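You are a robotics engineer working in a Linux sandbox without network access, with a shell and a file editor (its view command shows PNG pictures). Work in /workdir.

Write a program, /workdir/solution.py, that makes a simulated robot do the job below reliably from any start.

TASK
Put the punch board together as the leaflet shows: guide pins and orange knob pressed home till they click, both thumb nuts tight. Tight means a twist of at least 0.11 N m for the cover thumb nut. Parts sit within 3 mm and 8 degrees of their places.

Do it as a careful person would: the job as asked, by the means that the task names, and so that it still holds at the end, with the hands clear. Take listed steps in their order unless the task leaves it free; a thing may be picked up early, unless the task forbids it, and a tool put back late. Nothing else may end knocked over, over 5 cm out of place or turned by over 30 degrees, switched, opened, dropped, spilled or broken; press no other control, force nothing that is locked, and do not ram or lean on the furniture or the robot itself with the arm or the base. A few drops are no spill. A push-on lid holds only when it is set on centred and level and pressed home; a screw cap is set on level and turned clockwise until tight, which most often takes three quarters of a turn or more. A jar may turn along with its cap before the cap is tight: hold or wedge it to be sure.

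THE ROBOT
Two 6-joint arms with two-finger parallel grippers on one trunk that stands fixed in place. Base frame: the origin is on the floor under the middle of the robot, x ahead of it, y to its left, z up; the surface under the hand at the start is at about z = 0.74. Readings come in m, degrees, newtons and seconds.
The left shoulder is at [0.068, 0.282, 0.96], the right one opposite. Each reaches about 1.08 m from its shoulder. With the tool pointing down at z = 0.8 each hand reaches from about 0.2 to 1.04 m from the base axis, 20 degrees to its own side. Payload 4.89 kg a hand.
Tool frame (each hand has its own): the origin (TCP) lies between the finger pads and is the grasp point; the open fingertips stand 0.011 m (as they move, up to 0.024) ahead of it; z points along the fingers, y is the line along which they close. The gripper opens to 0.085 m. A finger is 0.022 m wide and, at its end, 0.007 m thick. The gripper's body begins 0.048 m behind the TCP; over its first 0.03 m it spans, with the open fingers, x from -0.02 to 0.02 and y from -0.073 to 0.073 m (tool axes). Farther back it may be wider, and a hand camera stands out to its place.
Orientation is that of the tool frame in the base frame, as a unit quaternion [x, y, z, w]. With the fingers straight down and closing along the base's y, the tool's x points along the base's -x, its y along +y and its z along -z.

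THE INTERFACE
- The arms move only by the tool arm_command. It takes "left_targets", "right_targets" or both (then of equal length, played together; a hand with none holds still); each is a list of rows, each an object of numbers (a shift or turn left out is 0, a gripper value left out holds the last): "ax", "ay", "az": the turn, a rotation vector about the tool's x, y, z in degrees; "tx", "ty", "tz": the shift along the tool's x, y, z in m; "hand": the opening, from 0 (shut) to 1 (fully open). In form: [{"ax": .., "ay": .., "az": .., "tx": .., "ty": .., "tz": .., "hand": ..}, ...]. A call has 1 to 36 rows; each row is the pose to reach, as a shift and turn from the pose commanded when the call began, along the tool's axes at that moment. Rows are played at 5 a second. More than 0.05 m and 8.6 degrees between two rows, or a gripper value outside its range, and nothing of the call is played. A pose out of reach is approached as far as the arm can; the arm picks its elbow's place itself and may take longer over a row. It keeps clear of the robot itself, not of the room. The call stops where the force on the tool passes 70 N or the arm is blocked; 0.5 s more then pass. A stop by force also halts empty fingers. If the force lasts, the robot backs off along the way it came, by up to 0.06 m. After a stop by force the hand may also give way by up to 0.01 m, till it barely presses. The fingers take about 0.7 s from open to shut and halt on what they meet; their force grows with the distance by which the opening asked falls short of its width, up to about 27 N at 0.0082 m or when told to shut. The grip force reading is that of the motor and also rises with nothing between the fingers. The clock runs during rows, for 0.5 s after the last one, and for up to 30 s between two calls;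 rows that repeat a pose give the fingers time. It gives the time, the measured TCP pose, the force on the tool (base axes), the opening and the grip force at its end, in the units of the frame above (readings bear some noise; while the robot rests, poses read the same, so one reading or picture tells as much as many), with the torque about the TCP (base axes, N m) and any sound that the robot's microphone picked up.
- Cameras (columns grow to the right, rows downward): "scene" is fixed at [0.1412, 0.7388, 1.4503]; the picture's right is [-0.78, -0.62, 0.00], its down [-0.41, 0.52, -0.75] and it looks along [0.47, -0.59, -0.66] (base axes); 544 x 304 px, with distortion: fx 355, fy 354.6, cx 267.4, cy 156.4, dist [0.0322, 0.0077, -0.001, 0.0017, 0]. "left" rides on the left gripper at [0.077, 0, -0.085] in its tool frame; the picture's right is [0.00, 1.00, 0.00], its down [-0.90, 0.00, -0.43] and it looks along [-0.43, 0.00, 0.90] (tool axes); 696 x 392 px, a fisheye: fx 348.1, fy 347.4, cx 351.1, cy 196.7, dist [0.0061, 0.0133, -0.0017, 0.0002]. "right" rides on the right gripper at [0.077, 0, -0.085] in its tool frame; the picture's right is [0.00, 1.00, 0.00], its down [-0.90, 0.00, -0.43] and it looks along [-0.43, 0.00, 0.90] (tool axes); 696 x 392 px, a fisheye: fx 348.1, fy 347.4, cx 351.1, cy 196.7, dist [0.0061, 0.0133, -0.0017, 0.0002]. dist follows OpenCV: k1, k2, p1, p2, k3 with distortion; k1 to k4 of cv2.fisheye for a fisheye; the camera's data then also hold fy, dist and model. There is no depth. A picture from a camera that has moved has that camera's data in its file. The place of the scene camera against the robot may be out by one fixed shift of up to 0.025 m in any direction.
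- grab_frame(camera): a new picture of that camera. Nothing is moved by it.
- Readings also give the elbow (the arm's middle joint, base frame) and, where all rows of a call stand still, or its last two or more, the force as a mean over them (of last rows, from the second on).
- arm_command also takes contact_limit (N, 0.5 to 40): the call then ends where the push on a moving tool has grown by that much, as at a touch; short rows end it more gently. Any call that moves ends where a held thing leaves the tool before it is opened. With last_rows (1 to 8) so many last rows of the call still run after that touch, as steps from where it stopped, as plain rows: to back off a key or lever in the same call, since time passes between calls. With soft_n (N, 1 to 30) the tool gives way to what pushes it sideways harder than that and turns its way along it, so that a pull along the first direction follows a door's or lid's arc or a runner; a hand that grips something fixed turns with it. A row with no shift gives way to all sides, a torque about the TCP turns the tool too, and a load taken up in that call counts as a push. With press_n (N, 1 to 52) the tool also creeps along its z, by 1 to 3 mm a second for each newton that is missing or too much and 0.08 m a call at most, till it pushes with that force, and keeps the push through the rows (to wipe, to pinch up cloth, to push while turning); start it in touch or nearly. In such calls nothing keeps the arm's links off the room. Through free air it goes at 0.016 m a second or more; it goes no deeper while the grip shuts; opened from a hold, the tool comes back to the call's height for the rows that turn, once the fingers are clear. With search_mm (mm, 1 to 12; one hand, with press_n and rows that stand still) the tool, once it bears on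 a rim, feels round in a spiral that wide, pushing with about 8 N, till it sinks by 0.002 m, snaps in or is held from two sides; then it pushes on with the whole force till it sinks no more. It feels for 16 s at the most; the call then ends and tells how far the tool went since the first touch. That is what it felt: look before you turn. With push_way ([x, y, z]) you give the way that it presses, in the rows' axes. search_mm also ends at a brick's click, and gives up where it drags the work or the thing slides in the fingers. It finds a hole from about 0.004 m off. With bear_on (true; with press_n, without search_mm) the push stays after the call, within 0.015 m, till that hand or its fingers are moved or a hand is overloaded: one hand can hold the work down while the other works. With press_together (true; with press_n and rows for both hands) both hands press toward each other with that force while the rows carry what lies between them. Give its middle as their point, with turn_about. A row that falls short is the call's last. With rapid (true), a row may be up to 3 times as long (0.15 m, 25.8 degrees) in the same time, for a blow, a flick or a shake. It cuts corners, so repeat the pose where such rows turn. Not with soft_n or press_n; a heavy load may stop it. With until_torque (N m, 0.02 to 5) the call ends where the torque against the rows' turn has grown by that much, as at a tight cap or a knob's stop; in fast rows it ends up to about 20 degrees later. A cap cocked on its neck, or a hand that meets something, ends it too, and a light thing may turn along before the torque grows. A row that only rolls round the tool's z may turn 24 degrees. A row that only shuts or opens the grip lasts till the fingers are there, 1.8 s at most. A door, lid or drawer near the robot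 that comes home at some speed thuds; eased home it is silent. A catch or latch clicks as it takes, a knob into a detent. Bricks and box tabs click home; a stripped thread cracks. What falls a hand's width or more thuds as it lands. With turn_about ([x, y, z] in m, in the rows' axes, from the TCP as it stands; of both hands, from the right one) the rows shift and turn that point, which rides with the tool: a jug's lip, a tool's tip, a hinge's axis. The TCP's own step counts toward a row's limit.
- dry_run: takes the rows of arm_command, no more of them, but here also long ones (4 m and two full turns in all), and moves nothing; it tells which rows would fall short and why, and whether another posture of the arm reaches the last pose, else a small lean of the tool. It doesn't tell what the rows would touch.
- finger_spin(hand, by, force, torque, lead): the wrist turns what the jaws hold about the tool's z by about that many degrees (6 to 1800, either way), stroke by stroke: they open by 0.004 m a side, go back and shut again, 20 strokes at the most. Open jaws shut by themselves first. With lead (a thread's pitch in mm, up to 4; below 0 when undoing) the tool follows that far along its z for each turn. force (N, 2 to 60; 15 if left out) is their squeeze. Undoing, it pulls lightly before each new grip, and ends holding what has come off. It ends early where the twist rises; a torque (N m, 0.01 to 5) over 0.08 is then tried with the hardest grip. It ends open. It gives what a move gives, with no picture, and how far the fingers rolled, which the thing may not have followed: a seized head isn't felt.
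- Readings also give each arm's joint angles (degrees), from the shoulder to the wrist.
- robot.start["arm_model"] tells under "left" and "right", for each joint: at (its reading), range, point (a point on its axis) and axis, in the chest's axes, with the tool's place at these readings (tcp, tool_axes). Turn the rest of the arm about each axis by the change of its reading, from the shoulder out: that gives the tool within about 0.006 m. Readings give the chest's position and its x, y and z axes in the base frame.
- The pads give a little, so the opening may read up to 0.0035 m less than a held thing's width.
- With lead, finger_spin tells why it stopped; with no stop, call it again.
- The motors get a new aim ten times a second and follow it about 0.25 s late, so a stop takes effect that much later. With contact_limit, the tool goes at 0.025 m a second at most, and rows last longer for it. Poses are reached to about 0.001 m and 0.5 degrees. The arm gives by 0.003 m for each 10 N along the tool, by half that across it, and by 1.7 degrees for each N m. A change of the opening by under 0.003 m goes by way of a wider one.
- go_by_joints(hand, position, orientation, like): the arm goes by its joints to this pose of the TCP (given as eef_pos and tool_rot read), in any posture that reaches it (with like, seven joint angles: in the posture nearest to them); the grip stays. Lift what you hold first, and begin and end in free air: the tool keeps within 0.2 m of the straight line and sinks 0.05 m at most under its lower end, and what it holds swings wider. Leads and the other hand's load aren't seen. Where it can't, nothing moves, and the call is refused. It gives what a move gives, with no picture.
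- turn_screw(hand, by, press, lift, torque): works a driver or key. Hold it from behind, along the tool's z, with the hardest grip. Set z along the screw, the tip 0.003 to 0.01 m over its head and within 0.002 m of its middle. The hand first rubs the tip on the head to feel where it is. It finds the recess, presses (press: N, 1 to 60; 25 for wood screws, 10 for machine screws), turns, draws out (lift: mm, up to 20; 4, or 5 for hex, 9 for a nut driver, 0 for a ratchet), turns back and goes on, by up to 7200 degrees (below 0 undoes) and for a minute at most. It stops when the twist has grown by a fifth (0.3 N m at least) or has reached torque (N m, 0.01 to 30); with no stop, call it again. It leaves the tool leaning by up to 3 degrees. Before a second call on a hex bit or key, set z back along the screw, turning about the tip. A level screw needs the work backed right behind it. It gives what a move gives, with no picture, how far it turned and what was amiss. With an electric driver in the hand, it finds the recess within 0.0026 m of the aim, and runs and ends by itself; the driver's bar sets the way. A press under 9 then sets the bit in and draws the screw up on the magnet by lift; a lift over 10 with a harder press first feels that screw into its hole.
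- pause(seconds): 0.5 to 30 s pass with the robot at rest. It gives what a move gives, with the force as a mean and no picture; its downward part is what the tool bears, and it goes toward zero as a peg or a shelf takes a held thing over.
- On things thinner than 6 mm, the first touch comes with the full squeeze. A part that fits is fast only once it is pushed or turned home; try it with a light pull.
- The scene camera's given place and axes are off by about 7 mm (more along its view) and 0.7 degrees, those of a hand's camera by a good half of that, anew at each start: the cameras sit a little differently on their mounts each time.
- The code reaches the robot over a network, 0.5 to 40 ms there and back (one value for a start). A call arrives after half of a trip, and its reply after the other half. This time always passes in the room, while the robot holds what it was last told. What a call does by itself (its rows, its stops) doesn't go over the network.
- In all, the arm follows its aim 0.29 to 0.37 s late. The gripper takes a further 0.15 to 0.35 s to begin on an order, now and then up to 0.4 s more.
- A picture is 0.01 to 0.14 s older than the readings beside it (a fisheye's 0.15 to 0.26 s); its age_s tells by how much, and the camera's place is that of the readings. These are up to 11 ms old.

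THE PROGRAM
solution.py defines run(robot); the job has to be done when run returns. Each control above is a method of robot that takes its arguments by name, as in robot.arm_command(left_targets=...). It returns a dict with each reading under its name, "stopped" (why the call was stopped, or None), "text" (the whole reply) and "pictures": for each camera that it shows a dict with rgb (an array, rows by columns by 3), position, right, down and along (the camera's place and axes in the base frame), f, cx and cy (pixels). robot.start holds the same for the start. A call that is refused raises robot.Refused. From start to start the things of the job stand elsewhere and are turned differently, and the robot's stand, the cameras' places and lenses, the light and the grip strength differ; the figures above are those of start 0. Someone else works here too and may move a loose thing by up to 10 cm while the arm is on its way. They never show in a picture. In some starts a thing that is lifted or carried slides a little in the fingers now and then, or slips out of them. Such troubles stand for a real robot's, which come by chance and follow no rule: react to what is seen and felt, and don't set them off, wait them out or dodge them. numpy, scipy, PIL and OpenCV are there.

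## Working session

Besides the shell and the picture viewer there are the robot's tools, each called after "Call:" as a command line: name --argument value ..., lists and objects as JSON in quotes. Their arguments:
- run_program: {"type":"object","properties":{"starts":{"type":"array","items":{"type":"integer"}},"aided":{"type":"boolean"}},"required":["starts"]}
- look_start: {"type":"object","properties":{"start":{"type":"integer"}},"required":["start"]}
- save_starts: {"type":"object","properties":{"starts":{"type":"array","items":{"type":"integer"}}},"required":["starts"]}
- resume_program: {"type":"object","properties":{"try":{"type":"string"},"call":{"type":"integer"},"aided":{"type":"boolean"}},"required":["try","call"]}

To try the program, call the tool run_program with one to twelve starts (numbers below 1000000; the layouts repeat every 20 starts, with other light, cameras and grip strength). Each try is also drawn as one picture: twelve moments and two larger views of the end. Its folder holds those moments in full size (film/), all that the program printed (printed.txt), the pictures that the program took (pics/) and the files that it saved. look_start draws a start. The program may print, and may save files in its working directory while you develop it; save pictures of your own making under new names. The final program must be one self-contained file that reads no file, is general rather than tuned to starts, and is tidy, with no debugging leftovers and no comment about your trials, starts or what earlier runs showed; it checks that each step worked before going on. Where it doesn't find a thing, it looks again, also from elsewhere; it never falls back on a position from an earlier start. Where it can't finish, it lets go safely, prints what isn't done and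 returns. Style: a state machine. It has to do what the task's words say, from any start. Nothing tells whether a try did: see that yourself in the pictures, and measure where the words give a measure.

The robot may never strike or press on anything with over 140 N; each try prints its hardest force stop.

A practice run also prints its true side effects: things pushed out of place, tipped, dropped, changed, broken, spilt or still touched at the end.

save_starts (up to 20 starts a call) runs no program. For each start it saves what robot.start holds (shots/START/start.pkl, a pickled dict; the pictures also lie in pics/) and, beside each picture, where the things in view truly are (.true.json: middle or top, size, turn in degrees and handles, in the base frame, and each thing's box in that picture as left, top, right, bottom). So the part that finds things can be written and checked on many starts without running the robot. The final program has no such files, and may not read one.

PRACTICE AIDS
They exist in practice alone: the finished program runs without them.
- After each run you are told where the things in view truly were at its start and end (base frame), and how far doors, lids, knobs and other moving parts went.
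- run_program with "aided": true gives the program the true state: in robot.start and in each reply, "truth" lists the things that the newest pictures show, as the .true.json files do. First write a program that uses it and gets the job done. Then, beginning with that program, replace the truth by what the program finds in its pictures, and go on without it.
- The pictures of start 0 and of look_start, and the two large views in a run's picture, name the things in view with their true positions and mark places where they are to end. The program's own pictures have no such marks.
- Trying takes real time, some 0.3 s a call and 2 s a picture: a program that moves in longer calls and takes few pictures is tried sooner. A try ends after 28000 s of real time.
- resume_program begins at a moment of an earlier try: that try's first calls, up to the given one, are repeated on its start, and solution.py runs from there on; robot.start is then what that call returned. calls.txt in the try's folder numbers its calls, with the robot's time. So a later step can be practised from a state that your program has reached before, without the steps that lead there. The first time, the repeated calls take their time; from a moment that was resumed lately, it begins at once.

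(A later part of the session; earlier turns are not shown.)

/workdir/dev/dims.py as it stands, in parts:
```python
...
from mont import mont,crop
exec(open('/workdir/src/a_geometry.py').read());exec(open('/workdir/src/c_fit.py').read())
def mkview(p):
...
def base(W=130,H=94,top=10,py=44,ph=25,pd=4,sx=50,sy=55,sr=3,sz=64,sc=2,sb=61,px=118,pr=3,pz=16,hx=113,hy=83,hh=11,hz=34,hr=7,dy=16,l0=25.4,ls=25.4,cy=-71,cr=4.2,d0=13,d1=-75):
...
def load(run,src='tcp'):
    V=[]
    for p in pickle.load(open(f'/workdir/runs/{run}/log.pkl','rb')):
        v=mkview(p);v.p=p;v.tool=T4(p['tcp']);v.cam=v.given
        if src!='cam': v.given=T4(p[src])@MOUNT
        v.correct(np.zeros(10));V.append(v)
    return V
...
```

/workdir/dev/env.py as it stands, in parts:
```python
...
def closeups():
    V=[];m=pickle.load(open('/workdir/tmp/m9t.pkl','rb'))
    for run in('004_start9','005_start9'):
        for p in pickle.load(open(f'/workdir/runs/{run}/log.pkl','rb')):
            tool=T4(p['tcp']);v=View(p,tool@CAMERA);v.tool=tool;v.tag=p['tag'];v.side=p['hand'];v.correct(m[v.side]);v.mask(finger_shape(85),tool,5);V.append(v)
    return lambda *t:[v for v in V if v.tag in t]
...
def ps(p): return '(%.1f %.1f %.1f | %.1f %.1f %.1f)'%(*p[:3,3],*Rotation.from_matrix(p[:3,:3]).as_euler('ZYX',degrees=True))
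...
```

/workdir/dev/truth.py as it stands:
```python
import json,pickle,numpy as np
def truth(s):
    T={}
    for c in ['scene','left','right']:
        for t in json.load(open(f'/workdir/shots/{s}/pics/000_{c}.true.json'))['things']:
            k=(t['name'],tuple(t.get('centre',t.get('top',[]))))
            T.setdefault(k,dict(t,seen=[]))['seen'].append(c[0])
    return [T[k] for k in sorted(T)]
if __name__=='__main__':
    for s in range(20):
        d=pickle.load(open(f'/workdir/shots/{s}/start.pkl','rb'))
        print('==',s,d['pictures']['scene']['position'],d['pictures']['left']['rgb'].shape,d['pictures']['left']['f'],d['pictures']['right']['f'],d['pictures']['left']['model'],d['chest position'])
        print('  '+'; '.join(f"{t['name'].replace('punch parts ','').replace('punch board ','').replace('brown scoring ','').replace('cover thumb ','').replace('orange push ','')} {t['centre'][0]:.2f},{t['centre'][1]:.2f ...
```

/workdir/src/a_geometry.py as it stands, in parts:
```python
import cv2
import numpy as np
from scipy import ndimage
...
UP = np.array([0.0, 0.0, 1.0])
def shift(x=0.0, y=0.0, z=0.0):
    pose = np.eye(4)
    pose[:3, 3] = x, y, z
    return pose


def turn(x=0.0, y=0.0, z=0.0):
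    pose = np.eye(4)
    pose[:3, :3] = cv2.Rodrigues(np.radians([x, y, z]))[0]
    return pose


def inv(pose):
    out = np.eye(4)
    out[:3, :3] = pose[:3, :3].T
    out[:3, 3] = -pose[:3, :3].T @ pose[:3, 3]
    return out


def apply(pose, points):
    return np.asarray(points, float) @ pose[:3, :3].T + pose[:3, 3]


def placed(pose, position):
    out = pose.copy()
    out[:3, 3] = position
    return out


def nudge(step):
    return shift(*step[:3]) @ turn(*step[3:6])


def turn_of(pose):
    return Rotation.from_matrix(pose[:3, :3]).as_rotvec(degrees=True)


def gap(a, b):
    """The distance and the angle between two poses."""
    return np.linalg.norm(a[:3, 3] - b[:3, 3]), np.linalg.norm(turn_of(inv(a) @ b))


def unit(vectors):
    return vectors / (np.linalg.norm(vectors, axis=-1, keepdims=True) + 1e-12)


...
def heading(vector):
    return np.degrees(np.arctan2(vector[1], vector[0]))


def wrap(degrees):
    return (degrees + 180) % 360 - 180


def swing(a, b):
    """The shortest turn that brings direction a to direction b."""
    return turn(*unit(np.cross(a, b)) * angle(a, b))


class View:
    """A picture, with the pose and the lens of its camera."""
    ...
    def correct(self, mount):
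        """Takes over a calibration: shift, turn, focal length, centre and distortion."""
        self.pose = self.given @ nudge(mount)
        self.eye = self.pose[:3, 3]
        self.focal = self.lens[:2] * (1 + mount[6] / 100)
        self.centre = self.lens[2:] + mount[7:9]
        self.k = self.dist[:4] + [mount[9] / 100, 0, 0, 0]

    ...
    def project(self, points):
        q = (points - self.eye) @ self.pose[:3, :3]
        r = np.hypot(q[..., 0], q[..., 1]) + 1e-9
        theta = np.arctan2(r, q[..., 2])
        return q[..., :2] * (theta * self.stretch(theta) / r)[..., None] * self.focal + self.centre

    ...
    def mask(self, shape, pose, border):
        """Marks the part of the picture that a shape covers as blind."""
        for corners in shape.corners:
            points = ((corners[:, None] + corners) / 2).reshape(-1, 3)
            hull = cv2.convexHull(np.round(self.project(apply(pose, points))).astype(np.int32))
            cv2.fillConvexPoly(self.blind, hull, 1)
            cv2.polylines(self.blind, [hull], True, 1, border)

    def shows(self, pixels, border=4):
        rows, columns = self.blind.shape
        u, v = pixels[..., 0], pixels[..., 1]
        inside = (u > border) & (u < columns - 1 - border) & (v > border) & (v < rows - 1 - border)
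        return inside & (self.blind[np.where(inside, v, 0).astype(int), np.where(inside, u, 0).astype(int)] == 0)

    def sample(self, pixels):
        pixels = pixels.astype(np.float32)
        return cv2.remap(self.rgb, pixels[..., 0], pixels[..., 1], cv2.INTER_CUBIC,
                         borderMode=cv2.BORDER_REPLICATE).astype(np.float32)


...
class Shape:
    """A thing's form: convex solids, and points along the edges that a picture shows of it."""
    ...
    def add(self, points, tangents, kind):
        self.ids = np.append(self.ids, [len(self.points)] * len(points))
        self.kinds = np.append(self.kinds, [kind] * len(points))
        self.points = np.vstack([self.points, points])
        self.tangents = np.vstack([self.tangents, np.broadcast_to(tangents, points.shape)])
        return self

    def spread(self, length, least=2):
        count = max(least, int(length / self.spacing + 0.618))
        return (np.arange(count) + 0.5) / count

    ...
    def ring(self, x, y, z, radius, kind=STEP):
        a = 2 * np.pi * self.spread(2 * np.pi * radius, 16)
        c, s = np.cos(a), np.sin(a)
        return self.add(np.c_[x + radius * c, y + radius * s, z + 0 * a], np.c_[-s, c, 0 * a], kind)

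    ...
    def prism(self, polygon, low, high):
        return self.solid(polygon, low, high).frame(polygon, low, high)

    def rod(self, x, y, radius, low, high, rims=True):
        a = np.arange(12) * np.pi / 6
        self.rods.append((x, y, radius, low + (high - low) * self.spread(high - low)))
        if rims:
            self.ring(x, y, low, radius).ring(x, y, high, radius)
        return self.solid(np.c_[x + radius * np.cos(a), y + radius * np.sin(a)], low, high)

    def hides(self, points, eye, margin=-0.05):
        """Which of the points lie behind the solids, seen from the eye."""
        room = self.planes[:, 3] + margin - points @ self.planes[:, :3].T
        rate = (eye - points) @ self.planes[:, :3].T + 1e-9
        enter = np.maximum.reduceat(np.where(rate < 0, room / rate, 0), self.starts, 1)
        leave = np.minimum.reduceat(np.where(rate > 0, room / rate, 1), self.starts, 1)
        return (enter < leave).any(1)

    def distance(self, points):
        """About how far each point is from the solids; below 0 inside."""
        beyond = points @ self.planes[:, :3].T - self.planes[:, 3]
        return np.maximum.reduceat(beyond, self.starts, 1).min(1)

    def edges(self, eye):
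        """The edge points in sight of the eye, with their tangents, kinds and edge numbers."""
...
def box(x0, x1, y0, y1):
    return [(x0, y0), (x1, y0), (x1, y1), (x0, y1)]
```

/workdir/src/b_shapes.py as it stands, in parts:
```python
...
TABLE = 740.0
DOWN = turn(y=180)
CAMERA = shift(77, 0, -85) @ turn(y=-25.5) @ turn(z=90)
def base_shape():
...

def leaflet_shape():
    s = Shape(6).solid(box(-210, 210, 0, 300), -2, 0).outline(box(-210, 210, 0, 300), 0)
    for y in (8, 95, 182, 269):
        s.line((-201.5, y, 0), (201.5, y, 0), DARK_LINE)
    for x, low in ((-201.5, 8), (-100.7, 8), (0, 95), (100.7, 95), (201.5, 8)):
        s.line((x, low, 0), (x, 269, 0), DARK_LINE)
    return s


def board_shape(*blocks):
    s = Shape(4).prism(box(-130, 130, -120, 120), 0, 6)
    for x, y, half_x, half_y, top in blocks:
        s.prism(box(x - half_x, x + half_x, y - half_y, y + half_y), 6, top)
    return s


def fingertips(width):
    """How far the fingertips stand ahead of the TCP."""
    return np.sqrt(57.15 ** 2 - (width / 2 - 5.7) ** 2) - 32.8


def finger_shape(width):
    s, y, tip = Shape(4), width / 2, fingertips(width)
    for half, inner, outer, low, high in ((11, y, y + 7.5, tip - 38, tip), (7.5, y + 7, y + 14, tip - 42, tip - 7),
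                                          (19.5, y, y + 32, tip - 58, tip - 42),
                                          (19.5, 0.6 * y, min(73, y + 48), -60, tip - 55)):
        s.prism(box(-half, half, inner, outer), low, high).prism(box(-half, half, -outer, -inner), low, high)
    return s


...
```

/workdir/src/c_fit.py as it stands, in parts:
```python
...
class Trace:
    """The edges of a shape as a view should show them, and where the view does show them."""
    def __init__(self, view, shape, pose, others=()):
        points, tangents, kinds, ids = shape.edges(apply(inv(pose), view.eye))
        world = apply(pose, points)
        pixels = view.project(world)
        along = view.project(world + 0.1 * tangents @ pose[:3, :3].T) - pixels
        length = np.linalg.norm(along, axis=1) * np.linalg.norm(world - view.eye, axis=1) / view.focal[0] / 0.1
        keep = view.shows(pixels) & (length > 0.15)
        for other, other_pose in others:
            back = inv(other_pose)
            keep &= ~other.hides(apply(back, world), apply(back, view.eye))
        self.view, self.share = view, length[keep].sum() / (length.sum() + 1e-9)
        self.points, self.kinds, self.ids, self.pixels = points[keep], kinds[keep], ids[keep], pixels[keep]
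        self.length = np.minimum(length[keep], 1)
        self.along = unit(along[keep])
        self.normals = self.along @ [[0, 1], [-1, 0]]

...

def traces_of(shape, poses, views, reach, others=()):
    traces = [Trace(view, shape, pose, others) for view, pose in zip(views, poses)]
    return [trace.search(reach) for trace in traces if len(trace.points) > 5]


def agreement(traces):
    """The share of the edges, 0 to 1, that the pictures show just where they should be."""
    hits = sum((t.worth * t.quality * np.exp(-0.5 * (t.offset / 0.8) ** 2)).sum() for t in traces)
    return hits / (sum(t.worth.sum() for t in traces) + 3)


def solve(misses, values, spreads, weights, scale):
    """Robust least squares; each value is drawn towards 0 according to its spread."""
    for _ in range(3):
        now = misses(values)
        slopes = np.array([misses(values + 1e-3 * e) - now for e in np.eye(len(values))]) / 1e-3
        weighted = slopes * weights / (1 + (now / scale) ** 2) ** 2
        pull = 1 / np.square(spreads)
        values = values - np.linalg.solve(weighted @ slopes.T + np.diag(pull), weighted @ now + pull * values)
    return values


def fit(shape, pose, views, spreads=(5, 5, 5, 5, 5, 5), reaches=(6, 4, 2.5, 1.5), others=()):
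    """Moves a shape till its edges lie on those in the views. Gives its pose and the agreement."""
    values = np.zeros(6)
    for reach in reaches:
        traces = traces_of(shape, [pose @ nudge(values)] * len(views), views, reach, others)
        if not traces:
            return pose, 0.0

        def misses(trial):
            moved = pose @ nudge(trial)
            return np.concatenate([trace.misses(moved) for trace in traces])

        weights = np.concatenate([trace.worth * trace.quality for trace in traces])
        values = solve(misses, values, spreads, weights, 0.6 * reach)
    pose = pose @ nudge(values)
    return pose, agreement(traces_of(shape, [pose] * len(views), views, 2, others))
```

```bash
cd /workdir; python3 - <<'E'
s=open('src/b_shapes.py').read()
s=s.replace('''def leaflet_shape():''','''def fence_shape():
    return Shape(2).prism(box(-51.3, 51.3, -12.8, 12.8), 0, 9.7).ring(-28.5, 0, 9.7, 4.05).ring(38.5, 0, 9.7, 3.85)


def pin_shape():
    return Shape().rod(0, 0, 3, 2, 35.5, False).ring(0, 0, 0, 1.4).ring(0, 0, 37.5, 1.4)


def spring_shape():
    return Shape(1).rod(0, 0, 5.8, 0.3, 13.5).ring(0, 0, 0.3, 4.5).ring(0, 0, 13.5, 4.5)


def nut_shape():
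    s = Shape().rod(0, 0, 9, 0, 3).rod(0, 0, 11, 3, 13).ring(0, 0, 14, 10)
    return s.ring(0, 0, 0, 3.3).ring(0, 0, 14, 3.3)


def knob_shape():
    return Shape().rod(0, 0, 15, 0, 21.4).rod(0, 0, 13.1, 21.4, 25, False).ring(0, 0, 25, 13.1).ring(0, 0, 0, 5.4)


def stylus_shape():
    s = Shape(2).rod(0, 0, 6, 0, 72, False).rod(0, 0, 1.1, 92, 103, False)
    return s.ring(0, 0, 0, 6).ring(0, 0, 91, 3).ring(0, 0, 105, 2.2)


def leaflet_shape():''')
s=s.replace('''    for x, y, half_x, half_y, top in blocks:
        s.prism(box(x - half_x, x + half_x, y - half_y, y + half_y), 6, top)
''','''    for x, y, half_x, half_y, top in blocks:
        s.spacing = 1.5
        s.prism(box(x - half_x, x + half_x, y - half_y, y + half_y), 6, top)
''')
open('src/b_shapes.py','w').write(s)
E
cat >> src/c_fit.py <<'E'
def calibrate(shape, pose, views, mount, others=()):
    """Fits a camera's mount and lens along with the pose of a level shape. Gives both and the agreement."""
    values = np.r_[np.zeros(6), mount]
    spreads = np.array([9, 9, 0.05, 0.01, 0.01, 5, 3, 3, 3, 0.6, 0.6, 0.6, 0.3, 1, 1, 0.2])

    def adopt(trial):
        for view in views:
            view.correct(trial[6:])
        return pose @ nudge(trial)

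    def misses(trial):
        moved = adopt(trial)
        return np.concatenate([trace.misses(moved) for trace in traces])

    for reach in (12, 12, 8, 6, 4, 2.5, 1.5, 1.5):
        traces = traces_of(shape, [adopt(values)] * len(views), views, reach, others)
        weights = np.concatenate([trace.worth * trace.quality for trace in traces])
        values = solve(misses, values, spreads, weights, 0.6 * reach)
    return adopt(values), values[6:], agreement(traces)


E
cat > src/c_relief.py <<'E'
# ---------------------------------------------------------------- searching the table

def edge_field(image):
    """The edges of an image, each as a vector at twice the edge's angle; soft shadows are left out."""
    image = cv2.GaussianBlur(image, (0, 0), 0.7)
    down, across = np.gradient(image, axis=(0, 1))
    field = np.stack([(across * across - down * down).sum(2), -2 * (across * down).sum(2)], -1)
    contrast = np.sqrt(np.linalg.norm(field, axis=2)) / (0.5 + 0.008 * image.mean(2))
    contrast = np.maximum(contrast - cv2.GaussianBlur(contrast, (0, 0), 2.5), 0) ** 2
    return (unit(field) * (contrast / (1 + contrast))[..., None]).astype(np.float32)


class Relief:
    """The edges that some views show, laid on levels above a patch of the table."""

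    def __init__(self, views, low, high, cell, ground=None):
        self.cell, self.levels, self.layers = cell, {}, []
        self.grid = np.moveaxis(np.mgrid[low[0]:high[0]:cell, low[1]:high[1]:cell], 0, -1).astype(np.float32)
        heights = ground(self.grid) if ground else np.full(self.grid.shape[:2], TABLE)
        self.ground = cv2.GaussianBlur(heights.astype(np.float32), (0, 0), 10 / cell)
        for view in views:
            height = view.eye[2] - TABLE
            first = np.maximum(view.eye[:2] - 1.3 * height, np.subtract(low, 40)).round()
            last = np.minimum(view.eye[:2] + 1.3 * height, np.add(high, 40))
            if min(last - first) < 20:
                continue
            x, y = np.mgrid[first[0]:last[0], first[1]:last[1]]
            floor = np.stack([x, y, 0 * x + TABLE], -1)
            pixels = view.project(floor)
            weight = view.shows(pixels) * 1e4 * height ** 4 / np.square(floor - view.eye).sum(2) ** 3
            layer = np.dstack([edge_field(view.sample(pixels)), np.ones(x.shape)]) * weight[..., None]
            self.layers.append((view.eye, first, cv2.GaussianBlur(layer.astype(np.float32), (0, 0), 0.6 * cell)))

    def level(self, z):
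        if z not in self.levels:
            total = np.zeros(self.ground.shape + (3,), np.float32)
            for eye, first, layer in self.layers:
                scale = (eye[2] - TABLE) / (eye[2] - self.ground - z)
                row, column = (np.float32(eye[i] - first[i] + (self.grid[..., i] - eye[i]) * scale) for i in (0, 1))
                total += cv2.remap(layer, column, row, cv2.INTER_LINEAR)
            self.levels[z] = [np.pad(total[..., i] / (total[..., 2] + 0.003), 64) for i in (0, 1)]
        return self.levels[z]

    def scores(self, points, tangents):
        rows, columns = self.ground.shape
        total = np.zeros((rows, columns), np.float32)
        for (x, y, z), (a, b, _) in zip(points, tangents):
            i, j = 64 + round(x / self.cell), 64 + round(y / self.cell)
            for field, factor in zip(self.level(5 * round(z / 5)), (a * a - b * b, 2 * a * b)):
                cv2.scaleAdd(field[i:i + rows, j:j + columns], factor, total, total)
        return total / np.square(tangents[:, :2]).sum()

    def search(self, shape, rest, count, round_=False):
        """The likeliest poses of a shape that lies as rest says, but turned and placed anyhow."""
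        points, tangents = shape.edges(apply(inv(rest), [0, 0, 600]))[:2]
        points, tangents = apply(rest, points), tangents @ rest[:3, :3].T
        flat = np.flatnonzero(np.abs(tangents[:, 2]) < 0.85)
        flat = flat[np.linspace(0, len(flat) - 1, min(len(flat), 90)).astype(int)]
        steps = 1 if round_ else int(np.pi * np.linalg.norm(points[flat, :2], axis=1).mean() / self.cell / 4) * 4
        best, yaws = np.zeros(self.ground.shape, np.float32), np.zeros(self.ground.shape, np.float32)
        for yaw in np.arange(steps) * 360 / steps:
            scores = self.scores(apply(turn(z=yaw), points[flat]), apply(turn(z=yaw), tangents[flat]))
            yaws[scores > best] = yaw
            best = np.maximum(best, scores)
        peaks = np.argwhere((best == ndimage.maximum_filter(best, 9)) & (best > 0.05))
        peaks = sorted(map(tuple, peaks), key=lambda peak: -best[peak])[:count]
        return [(best[p], shift(*self.grid[p], self.ground[p]) @ turn(z=yaws[p]) @ rest) for p in peaks]


E
cat >> dev/env.py <<'E'
def survey(s,run='006'):
    D,T=pickle.load(open(glob.glob(f'/workdir/runs/*_start{s}/survey.pkl')[0],'rb'));V=[]
    for d in D: v=View.__new__(View);v.__dict__.update(d);V.append(v)
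    return V,T
E
cat > /tmp/v.py <<'E'
exec(open('dev/env.py').read())
B=base_shape();out={}
for s in (0,1,2,5,7,8,13,17):
    V,T=survey(s);t0=time.time();S=[v for v in V if v.tag!='cal']
    R=Relief(S,(350,-500),(1150,500),3);c=R.search(B,np.eye(4),3);t1=time.time()
    t=[t for t in T if 'base' in t['name']][0]
    print(s,t['centre'],t['yaw'],[(round(float(a),2),ps(p)) for a,p in c],round(t1-t0,1))
    out[s]={}
    for side in('left','right'):
        vs=[v for v in V if v.side==side and (v.tag=='cal' or Trace(v,B,c[0][1]).share>.5)];t1=time.time()
        r=[calibrate(B,c[0][1]@turn(z=f),vs,np.zeros(10)) for f in (0,180)];p,m,a=max(r,key=lambda x:x[2]);out[s][side]=m;out[s]['base']=p
        print('  ',len(vs),ps(p),m,[round(x[2],2) for x in r],round(time.time()-t1,1))
pickle.dump(out,open('tmp/cal.pkl','wb'))
E
python3 /tmp/v.py
```

```text
0 [0.68, -0.031, 0.772] -90.0 [(0.23, '(677.0 -35.0 740.0 | -90.0 0.0 0.0)'), (0.14, '(677.0 -80.0 740.0 | -90.0 0.0 0.0)'), (0.14, '(677.0 -56.0 740.0 | -90.0 0.0 0.0)')] 5.4
   13 (679.7 -31.0 739.9 | -89.7 0.0 0.0) [-0.34  2.92 -1.6  -0.31 -0.7   0.18  0.11 -2.36 -0.16 -0.19] [np.float64(0.86), np.float64(0.4)] 4.7
   13 (679.7 -31.0 740.0 | -89.6 -0.0 -0.0) [ 2.04  2.32  0.87  0.05  0.22  0.13  0.16 -0.99  0.1   0.19] [np.float64(0.8), np.float64(0.36)] 5.2
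1 [0.771, -0.029, 0.772] -74.0 [(0.21, '(770.0 -32.0 740.0 | -75.6 0.0 0.0)'), (0.13, '(764.0 -5.0 740.0 | -75.6 0.0 0.0)'), (0.11, '(758.0 19.0 740.0 | -75.6 0.0 0.0)')] 4.5
   10 (771.0 -28.5 740.0 | -74.1 0.0 0.0) [ 1.08 -1.14  0.44  0.11  0.11  0.26  0.03 -0.85 -0.65 -0.13] [np.float64(0.87), np.float64(0.39)] 3.5
   10 (770.9 -28.6 740.0 | -74.1 -0.0 -0.0) [ 0.08  2.29 10.07  0.1   0.12 -0.3   0.12 -0.3  -0.14 -0.07] [np.float64(0.88), np.float64(0.4)] 3.4
2 [0.725, 0.015, 0.772] 95.0 [(0.22, '(722.0 10.0 740.0 | 93.6 0.0 0.0)'), (0.13, '(725.0 -11.0 740.0 | 93.6 0.0 0.0)'), (0.12, '(722.0 40.0 740.0 | 93.6 0.0 0.0)')] 4.3
   12 (724.6 14.8 739.9 | 95.2 -0.0 0.0) [ 2.75 -2.17 -0.95 -0.41  0.54  0.5   0.    0.05 -1.58 -0.19] [np.float64(0.83), np.float64(0.39)] 4.1
   11 (724.6 14.9 740.0 | 95.2 0.0 0.0) [-0.93  0.88 -6.07  0.15 -0.07 -0.19  0.17 -1.44 -1.19  0.01] [np.float64(0.86), np.float64(0.39)] 4.1
5 [0.667, 0.072, 0.772] -17.0 [(0.24, '(668.0 70.0 740.0 | -18.0 0.0 0.0)'), (0.13, '(692.0 61.0 740.0 | -18.0 0.0 0.0)'), (0.13, '(644.0 76.0 740.0 | -18.0 0.0 0.0)')] 4.4
   15 (667.1 72.4 739.9 | -16.9 -0.0 0.0) [ 2.69 -2.89  5.18 -0.64 -0.06 -0.17  0.02 -0.74  0.03 -0.17] [np.float64(0.84), np.float64(0.39)] 4.3
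   13 (667.1 72.5 739.9 | -16.9 0.0 -0.0) [-1.47 -0.3  -1.09  0.08 -0.04 -0.12  0.06 -0.87 -0.15  0.11] [np.float64(0.87), np.float64(0.39)] 4.1
7 [0.736, 0.038, 0.772] -85.0 [(0.25, '(737.0 40.0 740.0 | -86.4 0.0 0.0)'), (0.16, '(734.0 64.0 740.0 | -86.4 0.0 0.0)'), (0.13, '(731.0 91.0 740.0 | -86.4 0.0 0.0)')] 3.3
   12 (735.6 38.0 740.1 | -84.6 -0.0 -0.0) [-0.28 -0.61 -2.9   0.25 -0.12 -0.09  0.19 -0.52 -0.17 -0.36] [np.float64(0.84), np.float64(0.39)] 3.1
   10 (735.8 38.1 739.8 | -84.6 -0.0 -0.0) [-3.63 -0.15 -2.11  0.09 -0.23  0.03  0.24 -1.18 -0.48  0.09] [np.float64(0.87), np.float64(0.39)] 2.1
8 [0.775, 0.008, 0.772] 179.0 [(0.25, '(773.0 7.0 740.0 | 180.0 0.0 0.0)'), (0.15, '(800.0 7.0 740.0 | 180.0 0.0 0.0)'), (0.14, '(749.0 7.0 740.0 | 180.0 0.0 0.0)')] 2.5
   10 (775.6 8.4 740.0 | 179.1 0.0 -0.0) [ 2.9   1.29 -3.36  0.05 -0.43  0.16  0.04  0.24  0.57 -0.03] [np.float64(0.84), np.float64(0.39)] 2.0
   9 (775.3 8.3 740.0 | 179.0 0.0 0.0) [ 0.45  1.47  1.53 -0.06 -0.29  0.09  0.15 -1.16 -0.96  0.04] [np.float64(0.84), np.float64(0.37)] 1.8
13 [0.835, 0.021, 0.772] -90.0 [(0.28, '(833.0 22.0 740.0 | -90.0 0.0 0.0)'), (0.15, '(830.0 -5.0 740.0 | -90.0 0.0 0.0)'), (0.14, '(830.0 49.0 740.0 | -90.0 0.0 0.0)')] 2.5
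   10 (835.1 20.8 740.0 | -90.3 0.0 -0.0) [ 0.81  4.37 -0.85  0.06 -0.19 -0.22 -0.01 -0.14  1.16 -0.18] [np.float64(0.85), np.float64(0.38)] 1.9
   5 (835.3 20.8 740.0 | -90.3 -0.0 0.0) [ 1.31  1.77  0.73 -0.2  -0.11  0.37  0.39  1.44 -0.34 -0.22] [np.float64(0.88), np.float64(0.37)] 0.9
17 [0.883, -0.024, 0.772] 40.0 [(0.13, '(881.0 -26.0 740.0 | 39.6 0.0 0.0)'), (0.1, '(863.0 -38.0 740.0 | 39.6 0.0 0.0)'), (0.09, '(872.0 271.0 740.0 | 90.0 0.0 0.0)')] 2.4
   5 (883.2 -23.5 740.0 | 40.3 0.0 0.0) [ 1.27 -2.2   6.37  0.17  0.79 -0.51  0.06  1.26 -0.39 -0.13] [np.float64(0.81), np.float64(0.45)] 0.9
   5 (883.7 -22.6 740.0 | 40.3 0.0 -0.0) [-1.7   2.57  9.28 -0.21 -0.04  0.15  0.14 -0.14 -0.14 -0.07] [np.float64(0.91), np.float64(0.33)] 0.9
```

```bash
cd /workdir; python3 - <<'E'
s=open('src/a_geometry.py').read()
s=s.replace('import cv2\n','from functools import cache, cached_property\n\nimport cv2\n',1)
s=s.replace('''    def distance(self, points):
        """About how far each point is from the solids; below 0 inside."""
        beyond = points @ self.planes[:, :3].T - self.planes[:, 3]
        return np.maximum.reduceat(beyond, self.starts, 1).min(1)
''','''    def distances(self, points):
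        """About how far each point is from each solid; below 0 inside."""
        return np.maximum.reduceat(points @ self.planes[:, :3].T - self.planes[:, 3], self.starts, 1)

    @cached_property
    def skin(self):
        sides = [(x + radius * np.cos(a), y + radius * np.sin(a), z)
                 for x, y, radius, heights in self.rods for z in heights[::2] for a in np.arange(6) * np.pi / 3]
        return np.vstack([self.points, *self.corners, *sides])

    @cached_property
    def middle(self):
        return (self.skin.min(0) + self.skin.max(0)) / 2

    @cached_property
    def radius(self):
        return np.linalg.norm(self.skin - self.middle, axis=1).max()
''')
open('src/a_geometry.py','w').write(s)
s=open('src/b_shapes.py').read()
s=s[:s.index('def finger_shape')]+'''@cache
def hand_shape(width, whole=True):
    """The fingers at an opening and, if whole, the gripper's body, the camera and the wrist too."""
    s, y, tip = Shape(5), width / 2, fingertips(width)
    for half, inner, outer, low, high in ((11, y, y + 7.5, tip - 38, tip), (7.5, y + 7, y + 14, tip - 42, tip - 7),
                                          (19.5, y, y + 32, tip - 58, tip - 42),
                                          (19.5, 0.6 * y, min(73, y + 48), -60, tip - 55)):
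        s.prism(box(-half, half, inner, outer), low, high).prism(box(-half, half, -outer, -inner), low, high)
    if whole:
        s.spacing = 15
        s.prism(box(-20, 20, -73, 73), -78, -48).prism(box(-38, 38, -60, 60), -145, -78)
        s.prism(box(30, 100, -24, 24), -125, -72).rod(0, 0, 48, -300, -145)
    return s


'''
open('src/b_shapes.py','w').write(s)
s=open('src/c_fit.py').read()
s=s.replace('5, 3, 3, 3, 0.6,','5, 3, 3, 7, 0.6,')
s=s[:s.index('def fit(')]+'''def fit(shape, pose, views, spreads=(5, 5, 5, 5, 5, 5), reaches=(6, 4, 2.5, 1.5), others=(), pivot=None):
    """Moves a shape about a pivot till its edges lie on those in the views. Gives its pose and the agreement."""
    pivot = shift(*apply(pose, shape.middle)) if pivot is None else pivot
    values, inner = np.zeros(6), inv(pivot) @ pose

    def misses(trial):
        moved = pivot @ nudge(trial) @ inner
        return np.concatenate([trace.misses(moved) for trace in traces])

    for reach in reaches:
        traces = traces_of(shape, pose, views, reach, others)
        if not traces:
            return pose, 0.0
        values = solve(misses, values, spreads, traces, 0.6 * reach)
        pose = pivot @ nudge(values) @ inner
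    return pose, agreement(traces_of(shape, pose, views, 2, others))


'''+s[s.index('def calibrate('):]
s=s.replace('''def traces_of(shape, poses, views, reach, others=()):
    traces = [Trace(view, shape, pose, others) for view, pose in zip(views, poses)]''','''def traces_of(shape, pose, views, reach, others=()):
    traces = [Trace(view, shape, pose, others) for view in views]''')
s=s.replace('''def solve(misses, values, spreads, weights, scale):
    """Robust least squares; each value is drawn towards 0 according to its spread."""
''','''def solve(misses, values, spreads, traces, scale):
    """Robust least squares; each value is drawn towards 0 according to its spread."""
    weights = np.concatenate([trace.worth * trace.quality for trace in traces])
''')
s=s.replace('''        traces = traces_of(shape, [adopt(values)] * len(views), views, reach, others)
        weights = np.concatenate([trace.worth * trace.quality for trace in traces])
        values = solve(misses, values, spreads, weights, 0.6 * reach)''','''        traces = traces_of(shape, adopt(values), views, reach)
        values = solve(misses, values, spreads, traces, 0.6 * reach)''').replace('views, mount, others=()):','views, mount):')
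s=s.replace('''        for other, other_pose in others:
            back = inv(other_pose)
            keep &= ~other.hides(apply(back, world), apply(back, view.eye))''','''        for other in others:
            back = inv(other.pose)
            keep &= ~other.shape.hides(apply(back, world), apply(back, view.eye), -0.6)''')
open('src/c_fit.py','w').write(s)
E
cat > src/d_arm.py <<'E'
# ---------------------------------------------------------------- an arm

FULL_STRETCH = 812.0
POSE_SCATTER = np.diag(np.square([0.45, 0.45, 0.45, 0.12, 0.12, 0.12]))


class Arm:
    """One arm with its gripper and its camera."""

    def __init__(self, robot, side):
        self.robot, self.side = robot, side
        self.sign = 1 if side == "left" else -1
        self.shoulder = 1000 * (np.array(robot.start["arm_model"][side]["point"][0]) + robot.start["chest position"])
        self.home = shift(430, 480 * self.sign, 980) @ DOWN
        self.mount = np.zeros(10)
        self.note(robot.start)
        self.opening = self.width

    def note(self, reply):
        self.tool = shift(*np.array(reply[self.side + "_eef_pos"]) * 1000)
        self.tool[:3, :3] = Rotation.from_quat(reply[self.side + "_tool_rot"]).as_matrix()
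        self.aim, self.doubt = self.tool, 4 * POSE_SCATTER
        self.width = 1000 * reply[self.side + "_width"]
        self.force = np.array(reply.get(self.side + "_mean force", reply[self.side + "_force"]))
        devnote(self, reply)  #DEV
        return reply

    def posture(self, tool):
        """How far the arm must stretch for a pose, its pan, its wrist's roll and its wrist's joints."""
        wrist = apply(tool, [0, 0, -242])
        out = wrist - self.shoulder
        pan = heading(out) + self.sign * np.degrees(np.arcsin(134 / max(134, np.hypot(*out[:2]))))
        across = turn(z=pan)[:3, 1]
        ahead = unit(np.cross(tool[:3, 2], across))
        inner = wrist - 100 * ahead
        outer = inner + self.sign * 134 * across
        roll = np.degrees(np.arctan2(-ahead @ tool[:3, 1], -ahead @ tool[:3, 0]))
        return np.linalg.norm(outer - self.shoulder), pan, roll, np.array([inner, outer])

    def reaches(self, tool, spare=0.0):
        stretch, _, roll, joints = self.posture(tool)
        ahead = np.hypot(*(joints[1] - self.shoulder)[:2])
        return stretch < FULL_STRETCH - spare and ahead > 190 and abs(roll) < 168 and joints[0, 2] > TABLE + 85

    def drawn_in(self, tool):
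        """The pose, shifted towards the shoulder as far as it is out of reach."""
        beyond = max(0.0, self.posture(tool)[0] - FULL_STRETCH + 3)
        return shift(*1.1 * beyond * unit((self.shoulder - tool[:3, 3])[:2])) @ tool

    def lean_and_yaw(self, tool):
        """A pose's turn as a lean and a yaw, counted so that the wrist never has to pass its stop."""
        lean = swing(-UP, tool[:3, 2])
        _, pan, roll, _ = self.posture(tool)
        yaw = heading(-(inv(lean) @ tool)[:3, 0])
        return np.r_[turn_of(lean)[:2], pan + roll + wrap(yaw - pan - roll)]

    def path(self, goals, step):
        """Poses about step mm apart on straight lines through the goals; long steps ease in and out."""
        poses = [self.aim]
        for goal in goals:
            a, b = (np.r_[pose[:3, 3], self.lean_and_yaw(pose)] for pose in (poses[-1], goal))
            count = int(max(np.linalg.norm((b - a)[:3]) / step, np.linalg.norm((b - a)[3:]) / 7)) + 1
            strides = np.r_[0.4, np.ones(count - 1), 0.5, 0.2] if step > 5 else np.ones(count)
            between = a + np.outer(np.cumsum(strides) / strides.sum(), b - a)
            poses += [shift(*v[:3]) @ turn(v[3], v[4]) @ turn(z=v[5]) @ DOWN for v in between]
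        return poses[1:]

    def follow(self, step, aim, doubt):
        """Rows count from the commanded pose, which the readings show only roughly: this keeps track of it."""
        back = inv(step)
        carry = np.kron(np.eye(2), back[:3, :3])
        carry[:3, 3:] = np.radians(np.cross(back[:3, 3], back[:3, :3].T).T)
        doubt = carry @ doubt @ carry.T + 0.02 * POSE_SCATTER
        miss = inv(aim @ step) @ self.tool
        miss = np.r_[miss[:3, 3], turn_of(miss)]
        weight = np.linalg.inv(doubt + POSE_SCATTER)
        if miss @ weight @ miss < 60:
            self.aim, self.doubt = aim @ step @ nudge(doubt @ weight @ miss), doubt - doubt @ weight @ doubt
        else: log('   aim lost', miss)  #DEV

    def play(self, poses, width=None, **options):
        self.opening = self.opening if width is None else float(np.clip(width, 0, 85))
        for chunk in np.array_split(poses, (len(poses) + 35) // 36):
            aim, doubt, rows = self.aim, self.doubt, []
            for step in inv(aim) @ chunk:
                row = dict(zip(("tx", "ty", "tz", "ax", "ay", "az"), np.r_[step[:3, 3] / 1000, turn_of(step)].tolist()))
                rows.append(row if width is None else dict(row, hand=self.opening / 85))
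            reply = self.note(self.robot.arm_command(**{self.side + "_targets": rows}, **options))
            if reply["stopped"]:
                break
            if "press_n" not in options:
                self.follow(step, aim, doubt)
        return reply

    def move(self, *goals, step=42, rest=1, width=None, **options):
        """Goes through the goals in straight lines, step mm a row, and rests for some rows."""
        poses = self.path(goals, step) or [self.aim]
        return self.play(poses + poses[-1:] * rest, width, **options)

    def grip(self, width):
        return self.move(rest=2, width=width)

    def view(self, picture=None):
        picture = picture or self.robot.grab_frame(camera=self.side)["pictures"][self.side]
        view = View(picture, self.tool @ CAMERA)
        view.side, view.tool = self.side, self.tool
        view.correct(self.mount)
        view.mask(hand_shape(round(self.width), False), self.tool, 5 if self.mount.any() else 35)
        devview(self, view)  #DEV
        return view


def viewpoint(target, distance, yaw, pitch=0.0, roll=0.0):
    """The tool pose that shows the target a little above the middle of the picture, clear of the fingers."""
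    tool = turn(z=yaw) @ turn(y=-pitch) @ turn(x=roll) @ DOWN
    return placed(tool, target - apply(tool @ CAMERA @ turn(x=8), [0, 0, distance]))


E
cat > src/e_parts.py <<'E'
# ---------------------------------------------------------------- the parts

class Thing:
    """Something on the table. Its pose is None as long as it hasn't been found."""

    def __init__(self, name, shape, pose=None):
        self.name, self.shape, self.pose = name, shape, pose

    @property
    def middle(self):
        return apply(self.pose, self.shape.middle)


E
cat > src/f_cell.py <<'E'
# ---------------------------------------------------------------- moving about the table

CRUISE = TABLE + 170


class Cell:
    """The two arms, and what is known of the things on the table."""

    def __init__(self, robot):
        self.robot = robot
        self.arms = [Arm(robot, "left"), Arm(robot, "right")]
        self.base = Thing("base", base_shape())
        self.leaflet = Thing("leaflet", leaflet_shape())
        self.boards = []
        self.parts = []
        self.held = None

    def things(self, *but):
        everything = [self.base, self.leaflet, *self.boards, *self.parts]
        return [thing for thing in everything if thing.pose is not None and thing not in (self.held, *but)]

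    def clearances(self, arm, tool, width, *but):
        """How much room the hand, the wrist and what the hand holds have towards each solid near them."""
        bodies = [(hand_shape(round(width)), tool)]
        if self.held and self.held.arm is arm:
            bodies.append((self.held.shape, tool @ self.held.in_hand))
        room, joints = [], arm.posture(tool)[3]
        for shape, pose in bodies:
            room.append([apply(pose, shape.skin)[:, 2].min() - TABLE])
            for thing in self.things(*but):
                there = inv(pose) @ thing.pose
                if shape.distances(apply(there, [thing.shape.middle])).min() < thing.shape.radius + 40:
                    room.append(thing.shape.distances(apply(inv(there), shape.skin)).min(0))
                    room.append(shape.distances(apply(there, thing.shape.skin)).min(0))
        room.append([thing.shape.distances(apply(inv(thing.pose), joints)).min() - 70 for thing in self.things(*but)])
        return np.concatenate(room)

    def travel(self, arm, goal, width=None):
        """Takes the hand to a pose in free air, over and round what is in the way. The other arm makes room."""
        for other in self.arms:
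            if other is not arm and goal is not arm.home and gap(other.tool, other.home)[0] > 20:
                self.travel(other, other.home)

        def above(pose, farthest=np.inf):
            x, y, z = pose[:3, 3]
            return arm.drawn_in(placed(pose, (min(x, farthest), y, max(z, CRUISE))))

        def room(route):
            widest = max(arm.width, width or 0)
            return min(min(self.clearances(arm, pose, widest).min(), 30 if arm.reaches(pose, -4) else 5)
                       for pose in arm.path(route, 25)[2:])

        routes = [[goal], [above(arm.aim), above(goal), goal],
                  [above(arm.aim), above(arm.aim, 650), above(goal, 650), above(goal), goal]]
        routes = [[b for a, b in zip([arm.aim] + route, route) if b is goal or gap(a, b)[0] > 1 < gap(b, goal)[0]]
                  for route in routes]
        route = next((route for route in routes if room(route) > 25), None) or max(routes, key=room)
        return arm.move(*route, rest=2, width=width)

    def look(self, arm, target, distance, yaw, pitch=0.0, roll=0.0):
        """A view of the target; yaw counts from the arm's own way to it. The hand leans as its reach demands."""
        way = heading(target - arm.shoulder)
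        for farther in (0, 40, 90, 150):
            for lean in (0, 6, -6, 12, -12, 18, -20, 24, 32, 40):
                about = shift(*target) @ turn(z=way)
                tool = about @ turn(y=-lean) @ viewpoint(np.zeros(3), distance + farther, yaw, pitch, roll)
                width = None if self.held and self.held.arm is arm else 85
                if arm.reaches(tool, 15) and self.clearances(arm, tool, width or arm.width).min() > 28:
                    self.travel(arm, tool, width)
                    return [arm.view()]
        return []


E
cat > dev/devlog.py <<'E'
import pickle,time
np.set_printoptions(suppress=True,linewidth=250,precision=2)
_LOG=[];_VIEWS=[];_TRUTH=[];_ST=dict(t=0,n=0,t0=time.time())
def ps(p): return 'None' if p is None else '(%.1f %.1f %.1f | %.1f %.1f %.1f)'%(*p[:3,3],*Rotation.from_matrix(p[:3,:3]).as_euler('ZYX',degrees=True))
def log(*a):
    s='[%d t%.0f v%d] '%(_ST['n'],_ST['t'],len(_VIEWS))+' '.join(ps(x) if getattr(x,'shape',0)==(4,4) else '%.2f'%x if isinstance(x,(float,np.floating)) else str(x) for x in a)
    if _ST.get('echo'): print(s)
    elif _ST.get('live'): open('log.txt','a').write(s+'\n')
def devnote(arm,r):
    _ST['t']=r.get('t',0)
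    if r is not arm.robot.start:
        _ST['n']+=1;_ST['live']=1;open('replies.txt','a').write('#%d %s\n'%(_ST['n'],' | '.join(l for l in r['text'].split('\n') if not l.startswith(('chest','left_' if arm.side=='right' else 'right_','truth')) and 'elbow' not in l)))
def devview(arm,v):
    v.n=len(_VIEWS);v.width=arm.width;v.t=_ST['t'];v.state=_ST.get('state')
    d=dict(v.__dict__);d['rgb']=cv2.imencode('.png',v.rgb)[1];d['blind']=cv2.imencode('.png',v.blind)[1];d['truth']=_ST.get('truth');_VIEWS.append(d)
def devwrap(robot):
    g=robot.grab_frame;_ST['truth']=robot.start.get('truth');_ST['live']=1
    class W:
        def __getattr__(s,k): return getattr(robot,k)
        def grab_frame(s,**k):
            r=g(**k);_ST['n']+=1;_ST['truth']=r.get('truth');return r
    return W()
def devsave(c):
    log('real',time.time()-_ST['t0'],'cpu',time.process_time())
    pickle.dump(dict(views=_VIEWS,mounts={a.side:a.mount for a in c.arms},snaps=_TRUTH),open('dump.pkl','wb'))


E
cat > /tmp/run.py <<'E'
def run(robot):
    robot=devwrap(robot);c=Cell(robot)
    try:
        S=[a.view(robot.start['pictures'][a.side]) for a in c.arms];_ST['state']='survey'
        for a in c.arms:
            xs=[(610,-20),(760,-15),(885,10)]
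            for y in (490,280,80):
                for x,p in xs:
                    c.travel(a,a.drawn_in(shift(x,y*a.sign,935)@turn(y=-p)@DOWN));S.append(a.view())
                xs=xs[::-1]
        R=Relief(S,(350,-500),(1150,500),3);sc,c.base.pose=R.search(c.base.shape,np.eye(4),3)[0];log(sc,c.base.pose)
        c.leaflet.pose=shift(c.base.pose[0,3]+195,c.base.pose[1,3],740)@turn(z=-90)@turn(x=62)
        _ST['state']='cal'
        for a in c.arms[::-1]:
            vs=[v for v in S if v.side==a.side and Trace(v,c.base.shape,c.base.pose).share>.5]
            for yaw,pitch,roll,d in [(0,-12,0,300),(0,0,22,250),(-70,0,0,230),(-130,0,0,270),(0,20,0,250),(0,0,-22,250),(70,0,0,270),(130,0,0,230)]:
                vs+=c.look(a,apply(c.base.pose,[0,15,10]),d,yaw,pitch,roll)
            c.base.pose,a.mount,ag=calibrate(c.base.shape,c.base.pose,vs,a.mount);log(a.side,len(vs),c.base.pose,a.mount,ag)
    finally: devsave(c)
E
cat src/*.py dev/devlog.py /tmp/run.py > solution.py
sed -i 's/finger_shape(85)/hand_shape(85,False)/' dev/env.py
cat >> dev/env.py <<'E'
exec(open('/workdir/dev/devlog.py').read())
def dump(run,lo=0,hi=None):
    D=pickle.load(open(sorted(glob.glob(f'/workdir/runs/{run}/dump.pkl'))[-1],'rb'));V=[];T={}
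    for d in D['views'][lo:hi]:
        v=View.__new__(View);v.__dict__.update(d);v.rgb=cv2.imdecode(v.rgb,-1);v.blind=cv2.imdecode(v.blind,-1);v.correct(D['mounts'][v.side]);V.append(v)
        for t in v.truth or []: T[(t['name'],tuple(t['centre']))]=t
    return V,[T[k] for k in sorted(T)],D
E
cat > /tmp/v.py <<'E'
exec(open('dev/env.py').read())
class Sim(Fake):
    def __init__(s,n):
        super().__init__(n);s.r=dict(s.start);s.rows=0
    def arm_command(s,**k):
        side='left' if 'left_targets' in k else 'right';rows=k[side+'_targets'];T=shift(*np.array(s.r[side+'_eef_pos'])*1000);T[:3,:3]=Rotation.from_quat(s.r[side+'_tool_rot']).as_matrix();P=T
        for r in rows:
            Q=T@nudge([r['tx']*1000,r['ty']*1000,r['tz']*1000,r['ax'],r['ay'],r['az']]);g=gap(P,Q);assert g[0]<50 and g[1]<8.6,g;P=Q
        print(side,len(rows),ps(P));s.r=dict(s.r,stopped=None,text='');s.r[side+'_eef_pos']=P[:3,3]/1000;s.r[side+'_tool_rot']=Rotation.from_matrix(P[:3,:3]).as_quat();return s.r
    def grab_frame(s,camera): return s.start
os.chdir('/tmp');c=Cell(Sim(13));c.base.pose=shift(835,21,740)@turn(z=-90);c.leaflet.pose=shift(1030,21,740)@turn(z=-90)@turn(x=62);t0=time.time()
for a in c.arms:
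    for yaw,pitch,roll,d in [(0,-12,0,300),(0,0,22,250),(-70,0,0,230),(-130,0,0,270),(0,20,0,250),(0,0,-22,250),(70,0,0,270),(130,0,0,230)]: c.look(a,c.base.middle,d,yaw,pitch,roll)
print(time.time()-t0)
E
python3 /tmp/v.py
```

```text
right 12 (430.0 -480.0 980.0 | 180.0 0.0 180.0)
left 15 (823.3 27.0 973.1 | 152.8 0.0 180.0)
left 8 (810.3 -30.9 914.3 | 152.8 0.0 158.0)
left 15 (834.0 13.2 906.4 | 82.8 0.0 180.0)
left 13 (838.9 22.6 944.5 | 22.8 0.0 180.0)
left 23 (789.9 44.2 916.8 | 152.8 20.0 -180.0)
left 8 (849.7 78.1 913.7 | 152.8 6.0 -158.0)
left 15 (831.9 18.2 944.5 | -137.2 0.0 -180.0)
left 13 (833.3 28.6 906.4 | -77.2 0.0 -180.0)
left 19 (430.0 480.0 980.0 | -180.0 0.0 180.0)
right 19 (805.3 4.1 970.6 | -150.4 6.0 -180.0)
right 8 (852.1 -35.4 913.7 | -150.4 6.0 158.0)
right 15 (828.8 9.0 905.9 | 139.5 2.0 174.4)
right 13 (820.1 16.2 943.8 | 79.8 -3.9 175.4)
right 23 (790.9 -4.1 916.8 | -150.4 20.0 -180.0)
right 8 (795.2 64.5 913.7 | -150.4 6.0 -158.0)
right 15 (820.0 8.0 943.4 | -80.3 2.0 -174.4)
right 13 (815.5 16.8 905.1 | -20.5 -3.9 -175.4)
0.955744743347168
```

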